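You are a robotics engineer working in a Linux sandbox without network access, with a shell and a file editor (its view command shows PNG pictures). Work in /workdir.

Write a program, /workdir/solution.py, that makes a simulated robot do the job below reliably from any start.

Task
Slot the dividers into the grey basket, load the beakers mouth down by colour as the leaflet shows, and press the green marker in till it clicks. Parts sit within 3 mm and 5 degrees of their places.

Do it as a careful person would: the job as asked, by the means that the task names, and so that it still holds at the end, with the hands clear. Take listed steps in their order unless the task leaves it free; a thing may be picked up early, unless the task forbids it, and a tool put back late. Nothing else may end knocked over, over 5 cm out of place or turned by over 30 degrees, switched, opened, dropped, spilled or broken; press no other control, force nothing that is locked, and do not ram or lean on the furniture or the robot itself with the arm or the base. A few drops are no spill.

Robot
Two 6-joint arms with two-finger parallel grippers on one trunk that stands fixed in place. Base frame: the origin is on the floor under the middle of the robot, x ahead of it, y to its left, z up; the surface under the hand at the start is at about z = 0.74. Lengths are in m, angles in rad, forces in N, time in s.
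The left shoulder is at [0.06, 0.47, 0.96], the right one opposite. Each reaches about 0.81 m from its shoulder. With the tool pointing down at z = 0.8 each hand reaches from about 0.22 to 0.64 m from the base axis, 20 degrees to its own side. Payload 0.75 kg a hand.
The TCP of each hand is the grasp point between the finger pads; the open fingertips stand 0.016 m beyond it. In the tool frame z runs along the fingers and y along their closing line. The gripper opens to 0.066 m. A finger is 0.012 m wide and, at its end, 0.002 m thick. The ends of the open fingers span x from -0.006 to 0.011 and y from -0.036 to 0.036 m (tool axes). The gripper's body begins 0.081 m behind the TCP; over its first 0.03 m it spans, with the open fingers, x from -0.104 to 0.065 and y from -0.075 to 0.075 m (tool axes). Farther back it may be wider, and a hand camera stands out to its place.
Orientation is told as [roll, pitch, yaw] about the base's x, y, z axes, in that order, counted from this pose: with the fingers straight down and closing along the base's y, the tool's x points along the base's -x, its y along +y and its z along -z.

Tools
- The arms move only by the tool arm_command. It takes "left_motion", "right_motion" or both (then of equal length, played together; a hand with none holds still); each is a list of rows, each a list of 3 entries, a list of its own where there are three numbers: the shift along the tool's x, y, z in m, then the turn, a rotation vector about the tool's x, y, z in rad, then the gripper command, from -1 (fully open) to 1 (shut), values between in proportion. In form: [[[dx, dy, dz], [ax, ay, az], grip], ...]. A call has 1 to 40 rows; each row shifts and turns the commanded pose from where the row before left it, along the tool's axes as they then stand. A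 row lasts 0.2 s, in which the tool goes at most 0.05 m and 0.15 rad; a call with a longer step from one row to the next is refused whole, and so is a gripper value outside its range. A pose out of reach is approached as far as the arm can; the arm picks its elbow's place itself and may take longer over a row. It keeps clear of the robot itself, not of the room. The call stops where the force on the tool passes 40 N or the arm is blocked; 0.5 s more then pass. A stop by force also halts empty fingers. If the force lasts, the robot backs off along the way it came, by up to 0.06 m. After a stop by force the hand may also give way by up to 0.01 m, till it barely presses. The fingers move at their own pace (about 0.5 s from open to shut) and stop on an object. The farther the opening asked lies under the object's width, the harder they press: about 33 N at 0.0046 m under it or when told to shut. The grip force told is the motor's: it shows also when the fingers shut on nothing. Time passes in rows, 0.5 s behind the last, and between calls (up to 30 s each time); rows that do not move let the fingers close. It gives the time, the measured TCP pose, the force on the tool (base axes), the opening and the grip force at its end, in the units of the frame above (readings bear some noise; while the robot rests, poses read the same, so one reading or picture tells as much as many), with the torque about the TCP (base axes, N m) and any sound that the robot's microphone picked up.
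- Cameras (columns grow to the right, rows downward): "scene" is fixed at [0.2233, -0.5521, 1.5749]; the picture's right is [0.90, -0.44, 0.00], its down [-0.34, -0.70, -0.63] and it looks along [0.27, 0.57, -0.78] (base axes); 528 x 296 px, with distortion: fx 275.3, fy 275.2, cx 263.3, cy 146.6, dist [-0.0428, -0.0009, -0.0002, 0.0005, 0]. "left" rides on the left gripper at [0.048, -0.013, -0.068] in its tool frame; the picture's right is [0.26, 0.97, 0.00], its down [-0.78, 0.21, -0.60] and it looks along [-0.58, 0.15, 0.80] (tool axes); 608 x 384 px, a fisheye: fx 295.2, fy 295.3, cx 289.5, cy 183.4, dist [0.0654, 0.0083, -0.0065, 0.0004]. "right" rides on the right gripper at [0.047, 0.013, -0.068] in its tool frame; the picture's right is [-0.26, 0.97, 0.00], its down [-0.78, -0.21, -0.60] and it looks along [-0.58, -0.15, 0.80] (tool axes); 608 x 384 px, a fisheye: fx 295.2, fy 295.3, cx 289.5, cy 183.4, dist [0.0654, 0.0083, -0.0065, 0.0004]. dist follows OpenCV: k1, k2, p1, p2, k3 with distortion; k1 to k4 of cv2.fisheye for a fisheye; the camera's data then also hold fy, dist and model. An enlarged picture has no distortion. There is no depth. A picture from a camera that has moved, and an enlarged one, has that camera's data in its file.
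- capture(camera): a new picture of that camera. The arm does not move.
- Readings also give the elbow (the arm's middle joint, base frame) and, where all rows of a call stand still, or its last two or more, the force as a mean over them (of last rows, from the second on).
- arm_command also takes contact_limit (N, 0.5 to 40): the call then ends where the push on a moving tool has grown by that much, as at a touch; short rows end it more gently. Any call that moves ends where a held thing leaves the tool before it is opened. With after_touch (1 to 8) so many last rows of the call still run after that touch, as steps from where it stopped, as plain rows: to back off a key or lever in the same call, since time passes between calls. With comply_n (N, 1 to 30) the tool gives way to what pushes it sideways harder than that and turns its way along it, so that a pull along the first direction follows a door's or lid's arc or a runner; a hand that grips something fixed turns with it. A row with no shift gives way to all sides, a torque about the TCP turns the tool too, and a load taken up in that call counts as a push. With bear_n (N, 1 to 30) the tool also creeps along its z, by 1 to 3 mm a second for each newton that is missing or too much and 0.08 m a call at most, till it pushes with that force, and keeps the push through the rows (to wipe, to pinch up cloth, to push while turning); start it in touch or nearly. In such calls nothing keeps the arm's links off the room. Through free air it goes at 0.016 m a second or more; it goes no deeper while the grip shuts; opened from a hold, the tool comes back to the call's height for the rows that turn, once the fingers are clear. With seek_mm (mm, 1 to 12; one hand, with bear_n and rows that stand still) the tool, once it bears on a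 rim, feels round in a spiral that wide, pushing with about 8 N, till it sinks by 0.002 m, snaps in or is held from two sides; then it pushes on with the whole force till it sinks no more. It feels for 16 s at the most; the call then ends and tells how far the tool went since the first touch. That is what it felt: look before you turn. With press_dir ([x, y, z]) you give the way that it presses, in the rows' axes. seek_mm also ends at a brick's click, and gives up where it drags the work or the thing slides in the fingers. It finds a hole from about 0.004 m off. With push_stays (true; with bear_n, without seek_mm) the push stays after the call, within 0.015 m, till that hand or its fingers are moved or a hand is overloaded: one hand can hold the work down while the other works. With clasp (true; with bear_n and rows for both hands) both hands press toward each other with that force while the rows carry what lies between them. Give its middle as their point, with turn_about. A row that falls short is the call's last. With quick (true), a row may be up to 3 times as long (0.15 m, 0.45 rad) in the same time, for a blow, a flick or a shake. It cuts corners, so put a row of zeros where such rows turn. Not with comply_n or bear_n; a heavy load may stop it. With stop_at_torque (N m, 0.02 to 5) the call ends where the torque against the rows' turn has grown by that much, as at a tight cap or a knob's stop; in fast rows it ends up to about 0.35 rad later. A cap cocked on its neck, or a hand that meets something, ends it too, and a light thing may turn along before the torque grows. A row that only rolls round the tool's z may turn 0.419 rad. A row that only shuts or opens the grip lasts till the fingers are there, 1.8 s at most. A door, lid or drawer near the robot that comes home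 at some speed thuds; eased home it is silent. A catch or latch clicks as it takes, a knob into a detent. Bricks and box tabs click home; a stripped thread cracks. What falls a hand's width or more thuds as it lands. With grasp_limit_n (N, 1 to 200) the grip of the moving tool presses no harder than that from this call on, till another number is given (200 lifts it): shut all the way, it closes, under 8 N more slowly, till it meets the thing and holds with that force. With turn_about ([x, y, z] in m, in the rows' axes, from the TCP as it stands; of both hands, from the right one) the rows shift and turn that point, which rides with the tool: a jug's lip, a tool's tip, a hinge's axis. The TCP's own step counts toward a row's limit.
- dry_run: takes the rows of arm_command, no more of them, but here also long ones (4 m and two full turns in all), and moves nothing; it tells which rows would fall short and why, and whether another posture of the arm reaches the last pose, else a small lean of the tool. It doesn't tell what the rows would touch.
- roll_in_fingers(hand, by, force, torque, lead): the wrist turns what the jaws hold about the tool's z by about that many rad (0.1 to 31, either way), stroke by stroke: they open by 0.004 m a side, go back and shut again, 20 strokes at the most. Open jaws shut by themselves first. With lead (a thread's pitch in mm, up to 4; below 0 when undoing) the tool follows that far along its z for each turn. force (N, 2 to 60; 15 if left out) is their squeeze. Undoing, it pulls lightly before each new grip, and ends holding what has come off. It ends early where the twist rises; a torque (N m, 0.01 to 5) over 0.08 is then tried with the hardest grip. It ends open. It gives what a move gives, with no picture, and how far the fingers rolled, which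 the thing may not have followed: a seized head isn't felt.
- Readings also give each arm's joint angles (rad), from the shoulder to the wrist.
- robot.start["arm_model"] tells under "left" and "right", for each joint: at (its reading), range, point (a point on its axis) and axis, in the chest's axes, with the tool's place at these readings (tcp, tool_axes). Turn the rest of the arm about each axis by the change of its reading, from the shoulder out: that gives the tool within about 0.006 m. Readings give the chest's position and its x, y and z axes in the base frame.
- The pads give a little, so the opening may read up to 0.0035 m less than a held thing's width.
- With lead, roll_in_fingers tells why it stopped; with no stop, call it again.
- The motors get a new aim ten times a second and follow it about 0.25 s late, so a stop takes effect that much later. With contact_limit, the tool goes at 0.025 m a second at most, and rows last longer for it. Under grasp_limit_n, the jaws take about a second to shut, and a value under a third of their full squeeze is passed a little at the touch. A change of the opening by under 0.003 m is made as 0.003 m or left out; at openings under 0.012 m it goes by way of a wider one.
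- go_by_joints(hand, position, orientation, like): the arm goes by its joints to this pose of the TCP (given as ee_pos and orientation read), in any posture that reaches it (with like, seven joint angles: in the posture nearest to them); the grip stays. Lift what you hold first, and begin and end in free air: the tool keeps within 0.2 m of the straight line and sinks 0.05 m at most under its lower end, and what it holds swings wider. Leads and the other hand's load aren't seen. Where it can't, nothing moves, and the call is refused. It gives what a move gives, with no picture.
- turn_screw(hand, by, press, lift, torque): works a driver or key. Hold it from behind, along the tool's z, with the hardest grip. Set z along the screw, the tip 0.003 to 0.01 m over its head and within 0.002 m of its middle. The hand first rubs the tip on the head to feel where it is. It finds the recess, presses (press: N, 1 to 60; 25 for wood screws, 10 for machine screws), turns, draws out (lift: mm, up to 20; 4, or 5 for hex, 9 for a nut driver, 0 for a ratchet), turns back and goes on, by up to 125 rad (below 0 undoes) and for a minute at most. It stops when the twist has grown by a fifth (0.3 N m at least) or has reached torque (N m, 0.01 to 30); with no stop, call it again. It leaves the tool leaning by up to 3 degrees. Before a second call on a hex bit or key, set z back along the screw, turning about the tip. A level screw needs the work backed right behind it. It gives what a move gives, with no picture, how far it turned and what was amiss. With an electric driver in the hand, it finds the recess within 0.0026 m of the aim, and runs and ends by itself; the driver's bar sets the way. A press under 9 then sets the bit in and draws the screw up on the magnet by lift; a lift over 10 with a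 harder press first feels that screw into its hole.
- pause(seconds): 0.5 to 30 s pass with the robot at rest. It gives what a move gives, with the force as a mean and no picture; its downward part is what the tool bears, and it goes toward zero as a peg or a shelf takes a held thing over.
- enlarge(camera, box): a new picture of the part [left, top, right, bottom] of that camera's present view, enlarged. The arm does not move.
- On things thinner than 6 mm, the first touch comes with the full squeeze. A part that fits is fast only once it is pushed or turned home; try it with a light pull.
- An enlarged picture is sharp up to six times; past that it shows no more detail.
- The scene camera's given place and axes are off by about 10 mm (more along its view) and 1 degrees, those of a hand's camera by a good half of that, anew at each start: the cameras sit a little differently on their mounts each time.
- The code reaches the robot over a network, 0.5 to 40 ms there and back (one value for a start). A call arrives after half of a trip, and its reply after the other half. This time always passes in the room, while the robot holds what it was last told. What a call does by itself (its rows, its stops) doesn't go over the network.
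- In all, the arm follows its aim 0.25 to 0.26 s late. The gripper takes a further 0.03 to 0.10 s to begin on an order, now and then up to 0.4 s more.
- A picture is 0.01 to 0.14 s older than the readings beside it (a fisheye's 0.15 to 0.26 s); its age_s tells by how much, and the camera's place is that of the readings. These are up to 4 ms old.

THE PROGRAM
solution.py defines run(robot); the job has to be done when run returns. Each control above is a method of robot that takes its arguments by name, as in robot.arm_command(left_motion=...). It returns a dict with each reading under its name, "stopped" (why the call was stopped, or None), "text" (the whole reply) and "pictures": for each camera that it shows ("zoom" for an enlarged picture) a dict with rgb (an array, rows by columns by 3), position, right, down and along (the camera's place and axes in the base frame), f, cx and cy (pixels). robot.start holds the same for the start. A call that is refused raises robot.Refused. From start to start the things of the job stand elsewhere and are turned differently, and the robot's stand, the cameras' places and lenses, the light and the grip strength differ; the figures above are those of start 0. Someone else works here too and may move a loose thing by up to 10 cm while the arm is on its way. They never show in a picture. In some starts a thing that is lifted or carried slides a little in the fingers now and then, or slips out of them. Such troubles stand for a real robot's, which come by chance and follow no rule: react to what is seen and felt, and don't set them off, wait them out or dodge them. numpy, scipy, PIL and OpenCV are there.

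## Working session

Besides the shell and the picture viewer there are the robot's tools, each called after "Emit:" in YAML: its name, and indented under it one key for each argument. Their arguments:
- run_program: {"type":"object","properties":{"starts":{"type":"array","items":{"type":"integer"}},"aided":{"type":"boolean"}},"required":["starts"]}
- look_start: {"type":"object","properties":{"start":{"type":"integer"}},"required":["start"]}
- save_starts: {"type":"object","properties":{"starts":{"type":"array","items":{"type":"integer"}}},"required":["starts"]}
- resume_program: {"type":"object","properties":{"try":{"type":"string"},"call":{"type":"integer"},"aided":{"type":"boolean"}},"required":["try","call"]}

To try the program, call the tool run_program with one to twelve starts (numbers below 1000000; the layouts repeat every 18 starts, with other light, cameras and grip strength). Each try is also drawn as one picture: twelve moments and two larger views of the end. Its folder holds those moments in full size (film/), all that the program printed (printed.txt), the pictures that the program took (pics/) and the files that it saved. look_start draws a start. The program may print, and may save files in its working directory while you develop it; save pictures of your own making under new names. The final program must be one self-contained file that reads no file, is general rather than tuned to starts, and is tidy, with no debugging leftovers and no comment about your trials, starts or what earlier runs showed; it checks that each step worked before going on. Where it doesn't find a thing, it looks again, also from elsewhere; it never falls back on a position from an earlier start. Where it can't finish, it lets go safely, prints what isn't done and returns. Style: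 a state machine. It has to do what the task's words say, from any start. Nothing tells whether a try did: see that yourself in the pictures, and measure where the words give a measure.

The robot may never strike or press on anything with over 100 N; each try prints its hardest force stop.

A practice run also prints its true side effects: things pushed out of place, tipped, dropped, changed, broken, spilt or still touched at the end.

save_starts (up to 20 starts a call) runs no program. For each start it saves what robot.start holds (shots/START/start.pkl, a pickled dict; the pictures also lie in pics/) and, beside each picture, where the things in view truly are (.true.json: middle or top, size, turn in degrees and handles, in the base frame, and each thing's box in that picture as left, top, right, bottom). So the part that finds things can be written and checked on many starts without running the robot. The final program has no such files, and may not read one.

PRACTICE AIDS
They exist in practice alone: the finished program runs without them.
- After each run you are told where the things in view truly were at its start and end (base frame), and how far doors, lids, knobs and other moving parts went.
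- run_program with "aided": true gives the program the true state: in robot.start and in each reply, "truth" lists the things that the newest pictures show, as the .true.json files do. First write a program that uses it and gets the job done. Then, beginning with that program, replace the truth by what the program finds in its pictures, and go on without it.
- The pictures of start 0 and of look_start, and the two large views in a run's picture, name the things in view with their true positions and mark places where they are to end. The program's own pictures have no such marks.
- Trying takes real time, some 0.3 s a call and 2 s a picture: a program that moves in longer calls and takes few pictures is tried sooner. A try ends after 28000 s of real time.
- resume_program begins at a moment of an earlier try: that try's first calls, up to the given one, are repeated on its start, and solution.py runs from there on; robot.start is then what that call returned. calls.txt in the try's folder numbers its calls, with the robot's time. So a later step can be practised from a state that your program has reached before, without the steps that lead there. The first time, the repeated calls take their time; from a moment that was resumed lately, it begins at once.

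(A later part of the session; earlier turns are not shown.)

```bash
cd /workdir; ls -R runs/002_start9; cat runs/002_start9/printed.txt | cut -c1-900; cat runs/002_start9/calls.txt
```

```text
runs/002_start9:
calls.txt
film
film.png
pics
printed.txt
solution.py

runs/002_start9/film:
00_0s.png
01_0s.png
02_0s.png
03_0s.png
04_0s.png
05_0s.png
06_3s.png
07_3s.png
08_3s.png
09_3s.png
10_3s.png
11_3s.png

runs/002_start9/pics:
000_left.json
000_left.png
000_right.json
000_right.png
000_scene.json
000_scene.png
001_zoom.json
001_zoom.png
002_zoom.json
002_zoom.png
003_zoom.json
003_zoom.png
004_zoom.json
004_zoom.png
005_zoom.json
005_zoom.png
006_zoom.json
006_zoom.png
007_left.json
007_left.png
008_zoom.json
008_zoom.png
clock: 0.0
left_ee_pos: [0.3464, 0.0751, 1.0334]
left_orientation: [0.012, 0.009, 0.0]
left_ft_force: [0.4, 0.5, 1.1]
left_wrist_torque: [0.0, 0.01, 0.01]
left_finger_gap: 0.066
left_grip_force: 0.0
left_joint angles: [0.942, 0.487, 0.0, 0.963, 0.002, 1.705, 0.942]
left_elbow: [0.1731, 0.3141, 1.197]
right_ee_pos: [0.3837, -0.2384, 0.9969]
right_orientation: [-0.009, 0.009, 0.002]
right_ft_force: [0.2, 0.1, 0.2]
right_wrist_torque: [-0.02, -0.02, 0.03]
right_finger_gap: 0.066
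right_grip_force: 0.0
right_joint angles: [0.621, 0.154, 0.0, 1.587, 0.0, 1.414, 0.62]
right_elbow: [0.1451, -0.409, 1.247]
chest position: [0.0001, -0.0001, 0.96]
chest axes: [[1.0, 0.0, 0.0], [0.0, 1.0, 0.0], [0.0, 0.0, 1.0]]
['Refused', 'start']
1.99 times; it has an f, cx and cy of its own
{'position': array([0.3848, 0.8017, 1.4338]), 'right': array([-0.9783, -0.2074,  0.    ]), 'down': array([-0.1304,  0.6151, -0.7776]), 'along': array([ 0.1613, -0.7607, -0.6288]), 'f': 582.6, 'cx': 545.0, 'cy': 187.1, 'age_s': 0.018} (296, 528, 3)
taken
dict_keys(['stopped', 'text', 'taken', 'pictures'])
2.55 times; it has an f, cx and cy of its own
{'position': array([0.3003, 0.0619, 1.1015]), 'right': array([-0.255 ,  0.9669,  0.0129]), 'down': array([0.7812, 0.1981, 0.5919]), 'along': array([ 0.5698,  0.161 , -0.8059]), 'f': 752.7, 'cx': 579.6, 'cy': 483.9, 'age_s': 0.223} (608, 608, 3)
clock: 1.4
left_ee_pos: [0.3455, 0.0766, 1.0673]
left_orientation: [0.002, 0.002, 0.0]
left_ft_force: [-3.8, 5.8, -3.5]
left_wrist_torque: [-0.03, -0.09, -0.01]
left_finger_gap: 0.066
left_grip_force: 0.1
left_joint angles: [0.942, 0.496, 0.0, 0.834, 0.002, 1.815, 0.942]
left_elbow: [0.175, 0.3121, 1.1951]
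right_ee_pos: [0.3837, -0.2384, 0.9969]
right_orientation: [-0.009, 0.009, 0.002]
right_ft_force: [0.0, 1.4, 0.5]
right_wrist_torque: [-0.02, 0.01, -0.05]
right_finger_gap: 0.066
right_grip_force: 0.0
right_joint angles: [0.621, 0.154, 0.0, 1.587, 0.0, 1.414, 0.62]
right_elbow: [0.1451, -0.409, 1.247]
left joints allow a turn about the tool's z of: [3.84, -2.094]
chest position: [0.0001, -0.0001, 0.96]
chest axes: [[1.0, 0.0, 0.0], [0.0, 1.0, 0.0], [0.0, 0.0, 1.0]]
dict_keys(['stopped', 'text', 'clock', 'left_ee_pos', 'left_orientation', 'left_ft_force', 'left_wrist_torque', 'left_finger_gap', 'left_grip_force', 'left_joint angles', 'left_elbow', 'right_ee_pos', 'right_orientation', 'right_ft_force', 'right_wrist_torque', 'right_finger_gap', 'right_grip_force', 'right_joint angles', 'right_elbow', "left joints allow a turn about the tool's z of", 'chest position', 'chest axes', 'pictures']) dict_keys([])
{'stopped': None, 'text': 'left hand would fall short: row 2 (row 2: joint 2 at its end (1 is at the shoulder); short by 0.332 m and 0.0 rad; no clear posture reaches the last pose from here)', 'left hand would fall short': 'row 2 (row 2: joint 2 at its end (1 is at the shoulder); short by 0.332 m and 0.0 rad; no clear posture reaches the last pose from here)', 'pictures': {}}
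{'stopped': None, 'text': 'clock: 2.5\nleft_ee_pos: [0.3456, 0.0766, 1.0675]\nleft_orientation: [0.002, 0.002, 0.0]\nleft_ft_force: [-3.7, 4.9, -3.5]\nleft_mean force: [-3.77, 5.21, -3.49]\nleft_wrist_torque: [-0.08, -0.06, 0.02]\nleft_finger_gap: 0.066\nleft_grip_force: 0.1\nleft_joint angles: [0.942, 0.497, 0.0, 0.831, 0.002, 1.817, 0.942]\nleft_elbow: [0.175, 0.3121, 1.1951]\nright_ee_pos: [0.3837, -0.2385, 0.9968]\nright_orientation: [-0.009, 0.009, 0.002]\nright_ft_force: [0.2, 0.7, -0.6]\nright_mean force: [0.38, 0.37, 0.05]\nright_wrist_torque: [-0.03, 0.01, -0.02]\nright_finger_gap: 0.066\nright_grip_force: 0.1\nright_joint angles: [0.621, 0.154, 0.0, 1.587, 0.0, 1.414, 0.62]\nright_elbow: [0.1451, -0.409, 1.247]\nchest position: [0.0001, -0.0001, 0.96]\nchest axes: [[1.0, 0.0, 0.0], [0.0, 1.0, 0.0], [0.0, 0.0, 1.0]]', 'clock': 2.5, 'left_ee_pos': [0.3456, 0.0766, 1.0675], 'left_
1 0.1 s enlarge
2 0.1 s enlarge
3 0.1 s enlarge
4 0.1 s enlarge
5 0.2 s enlarge
6 0.2 s enlarge
7 0.3 s capture
8 0.3 s enlarge
9 1.4 s arm_command
10 1.5 s dry_run
11 2.5 s pause
```

View /workdir/runs/002_start9/film.png

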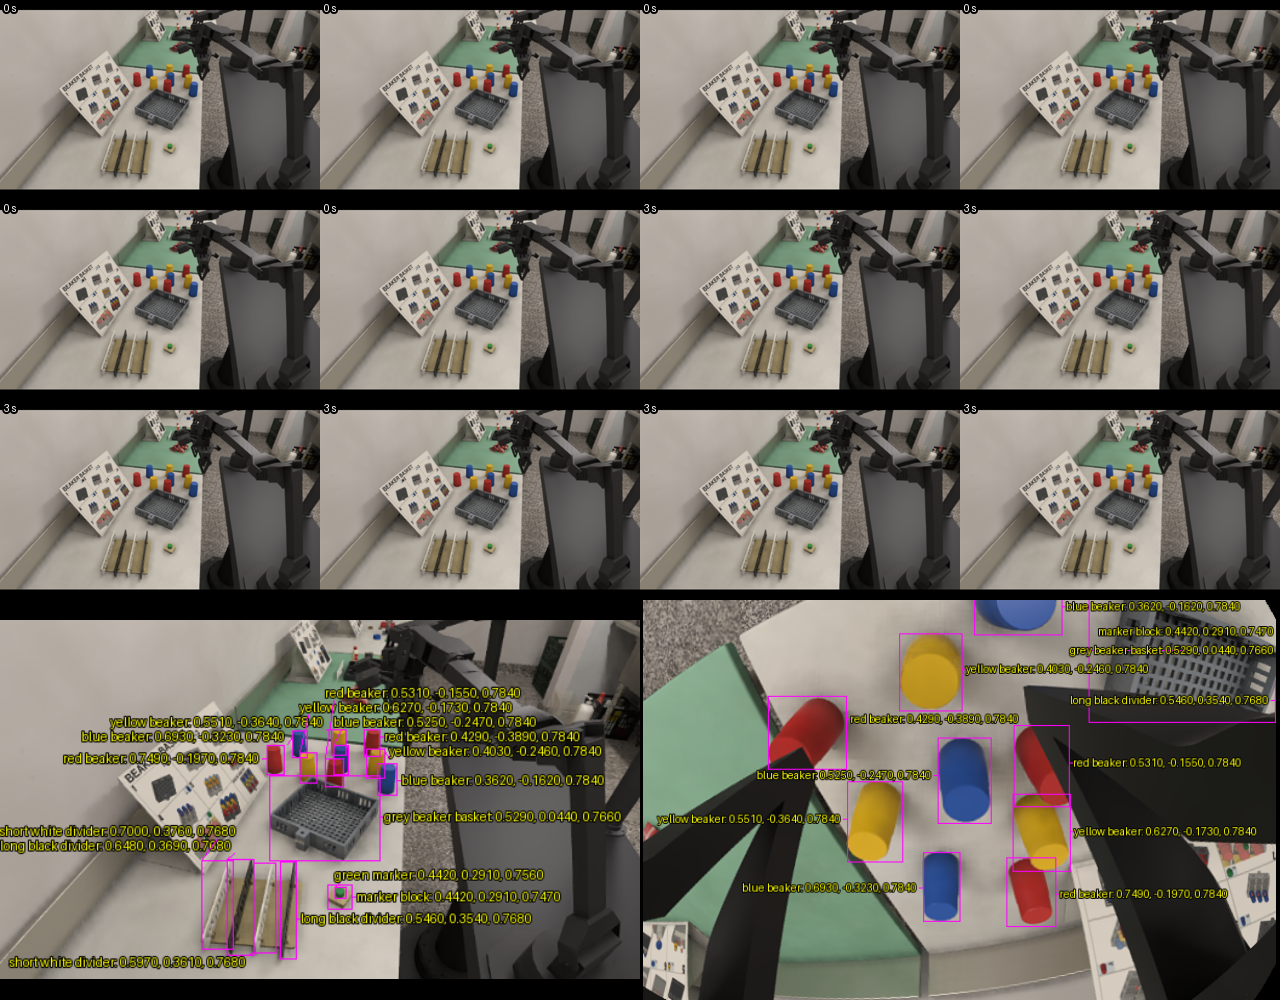

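```bash
cd /workdir; python3 -c "
from PIL import Image
W=Image.new('RGB',(528*3,296*2))
for s in range(6):
    W.paste(Image.open(f'runs/002_start9/pics/00{s+1}_zoom.png'),((s%3)*528,(s//3)*296))
W.save('/tmp/a.png')
"; cat runs/002_start9/pics/00[1-6]_zoom.json
```

```text
{"position": [0.3848, 0.8017, 1.4338], "right": [-0.9783, -0.2074, 0.0], "down": [-0.1304, 0.6151, -0.7776], "along": [0.1613, -0.7607, -0.6288], "f": 582.6, "cx": 545.0, "cy": 187.1, "age_s": 0.018}{"position": [0.3848, 0.8017, 1.4338], "right": [-0.9783, -0.2074, 0.0], "down": [-0.1304, 0.6151, -0.7776], "along": [0.1613, -0.7607, -0.6288], "f": 1152.3, "cx": 277.0, "cy": 105.0, "age_s": 0.048}{"position": [0.3848, 0.8017, 1.4338], "right": [-0.9783, -0.2074, 0.0], "down": [-0.1304, 0.6151, -0.7776], "along": [0.1613, -0.7607, -0.6288], "f": 808.8, "cx": 427.6, "cy": -78.7, "age_s": 0.021}{"position": [0.3848, 0.8017, 1.4338], "right": [-0.9783, -0.2074, 0.0], "down": [-0.1304, 0.6151, -0.7776], "along": [0.1613, -0.7607, -0.6288], "f": 1718.7, "cx": 732.8, "cy": 275.8, "age_s": 0.017}{"position": [0.3848, 0.8017, 1.4338], "right": [-0.9783, -0.2074, 0.0], "down": [-0.1304, 0.6151, -0.7776], "along": [0.1613, -0.7607, -0.6288], "f": 1707.0, "cx": 967.6, "cy": 276.0, "age_s": 0.047}{"position": [0.3848, 0.8017, 1.4338], "right": [-0.9783, -0.2074, 0.0], "down": [-0.1304, 0.6151, -0.7776], "along": [0.1613, -0.7607, -0.6288], "f": 1709.9, "cx": 849.5, "cy": -19.7, "age_s": 0.02}
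```

View /tmp/a.png

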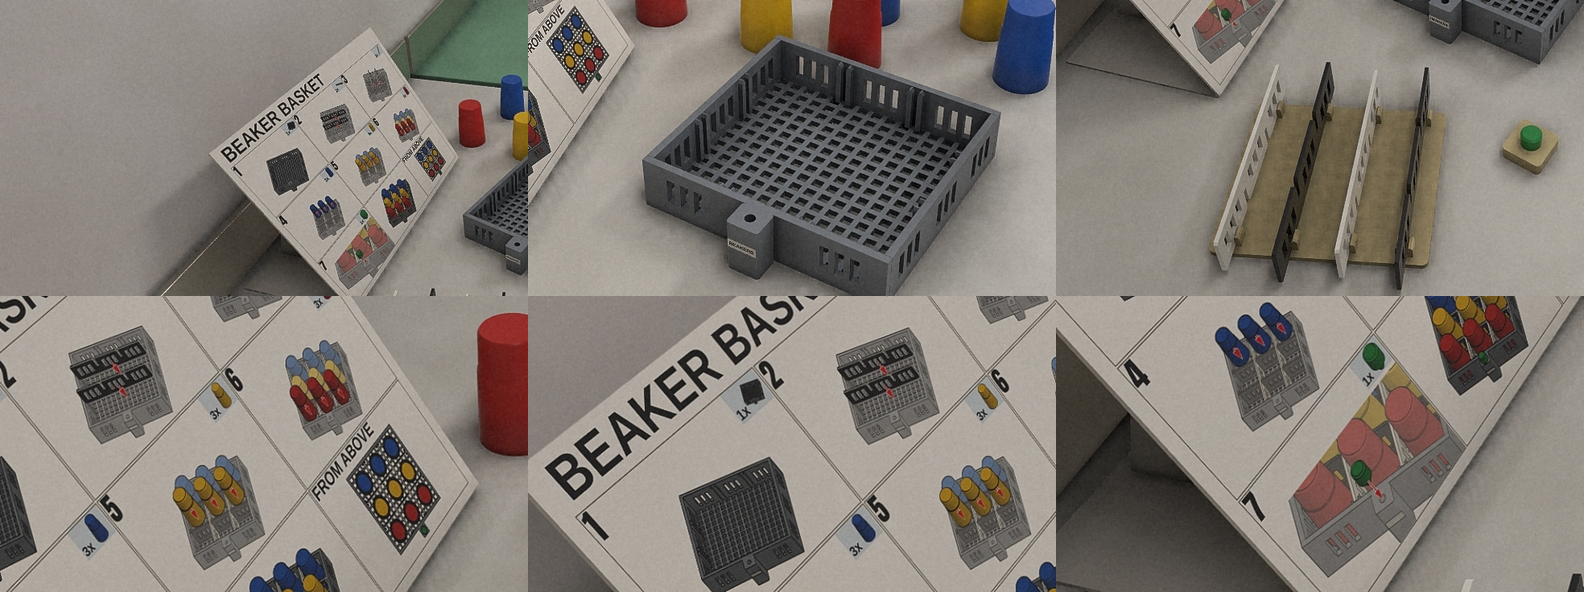

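View /workdir/runs/002_start9/pics/008_zoom.png

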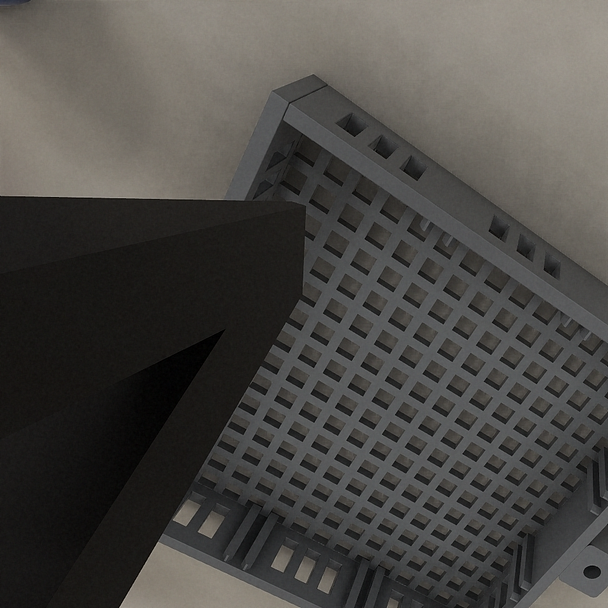

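```bash
cd /workdir; mkdir -p dev; cat > solution.py <<'EOF'
import numpy as np
def proj(p, X):
    d = np.asarray(X) - p['position']
    x, y, z = d @ p['right'], d @ p['down'], d @ p['along']
    return np.array([p['cx'] + p['f']*x/z, p['cy'] + p['f']*y/z]), z
def run(robot):
    s = robot.start
    if s['clock']==0: print(str(s['truth'])[:600])
    T = s['truth']
    if isinstance(T, dict): T = T['things']
    b = [t for t in T if 'basket' in t['name']][0]
    sc = s['pictures']['scene']
    c, z = proj(sc, [b['centre'][0]+0.27, b['centre'][1], 0.86])
    w = 0.33*sc['f']/z
    box = [int(max(0,c[0]-w*1.3)), int(max(0,c[1]-w*0.75)), int(min(527,c[0]+w*1.3)), int(min(295,c[1]+w*0.75))]
    robot.enlarge(camera='scene', box=box)
EOF
python3 - <<'EOF'
import json, numpy as np
for s in range(18):
    T={}
    for c in ['scene','left','right']:
        d=json.load(open(f'/workdir/shots/{s}/pics/000_{c}.true.json'))
        for t in d['things']:
            T[(t['name'],tuple(t['centre']))]=t
    L=np.array([0.06,0.47]);R=np.array([0.06,-0.47])
    b=[t for t in T.values() if 'basket' in t['name']][0]
    c=np.array(b['centre'][:2])
    bk=[np.array(t['centre'][:2]) for t in T.values() if t['name'].endswith('beaker')]
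    dv=[np.array(t['centre'][:2]) for t in T.values() if t['name'].endswith('divider')]
    mind=min(np.linalg.norm(a-b_) for i,a in enumerate(bk) for b_ in bk[:i])
    print(s,c,b['yaw'],'L %.3f R %.3f'%(np.linalg.norm(c-L),np.linalg.norm(c-R)),'dirL %.0f'%np.degrees(np.arctan2(*(c-L)[::-1])),'n',len(bk),'beak R %.2f-%.2f'%(min(np.linalg.norm(x-R) for x in bk),max(np.linalg.norm(x-R) for x in bk)),'L',np.round(sorted(np.linalg.norm(x-L) for x in bk)[:4],2),'div L %.2f'%max(np.linalg.norm(x-L) for x in dv),'mind %.3f'%mind)
EOF
```

```text
0 [0.461 0.056] -72.0 L 0.576 R 0.661 dirL -46 n 9 beak R 0.29-0.62 L [0.69 0.71 0.76 0.81] div L 0.56 mind 0.085
1 [0.478 0.018] 82.0 L 0.616 R 0.643 dirL -47 n 9 beak R 0.34-0.68 L [0.74 0.8  0.84 0.89] div L 0.57 mind 0.084
2 [0.463 0.072] -12.0 L 0.566 R 0.675 dirL -45 n 9 beak R 0.30-0.62 L [0.67 0.73 0.76 0.79] div L 0.57 mind 0.087
3 [0.482 0.007] 54.0 L 0.626 R 0.637 dirL -48 n 9 beak R 0.28-0.61 L [0.77 0.8  0.83 0.87] div L 0.56 mind 0.080
4 [0.509 0.138] 172.0 L 0.558 R 0.756 dirL -36 n 9 beak R 0.39-0.71 L [0.61 0.68 0.68 0.74] div L 0.55 mind 0.077
5 [0.499 0.048] -171.0 L 0.609 R 0.679 dirL -44 n 9 beak R 0.35-0.66 L [0.71 0.75 0.77 0.82] div L 0.60 mind 0.083
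6 [0.513 0.161] -156.0 L 0.548 R 0.777 dirL -34 n 9 beak R 0.38-0.65 L [0.58 0.66 0.7  0.73] div L 0.51 mind 0.084
7 [0.524 0.048] -110.0 L 0.627 R 0.695 dirL -42 n 9 beak R 0.30-0.65 L [0.66 0.75 0.76 0.83] div L 0.54 mind 0.089
8 [0.435 0.04 ] -98.0 L 0.571 R 0.633 dirL -49 n 9 beak R 0.27-0.61 L [0.73 0.79 0.8  0.81] div L 0.52 mind 0.081
9 [0.529 0.044] 161.0 L 0.634 R 0.696 dirL -42 n 9 beak R 0.38-0.74 L [0.7  0.78 0.79 0.85] div L 0.65 mind 0.092
10 [0.537 0.049] -74.0 L 0.636 R 0.705 dirL -41 n 9 beak R 0.35-0.67 L [0.62 0.75 0.78 0.84] div L 0.52 mind 0.096
11 [ 0.508 -0.013] -100.0 L 0.659 R 0.640 dirL -47 n 9 beak R 0.27-0.62 L [0.74 0.81 0.85 0.89] div L 0.56 mind 0.090
12 [0.409 0.058] -90.0 L 0.540 R 0.633 dirL -50 n 9 beak R 0.30-0.56 L [0.66 0.7  0.75 0.77] div L 0.54 mind 0.087
13 [0.517 0.223] -91.0 L 0.519 R 0.830 dirL -28 n 9 beak R 0.39-0.70 L [0.55 0.65 0.65 0.69] div L 0.50 mind 0.084
14 [ 0.504 -0.025] -76.0 L 0.665 R 0.629 dirL -48 n 9 beak R 0.30-0.62 L [0.74 0.83 0.84 0.9 ] div L 0.56 mind 0.087
15 [0.532 0.062] 22.0 L 0.624 R 0.711 dirL -41 n 9 beak R 0.40-0.66 L [0.72 0.77 0.81 0.84] div L 0.63 mind 0.076
16 [0.467 0.033] -88.0 L 0.597 R 0.647 dirL -47 n 9 beak R 0.28-0.58 L [0.66 0.74 0.77 0.8 ] div L 0.56 mind 0.084
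17 [0.392 0.024] -3.0 L 0.556 R 0.595 dirL -53 n 9 beak R 0.29-0.62 L [0.66 0.73 0.77 0.79] div L 0.48 mind 0.088
```

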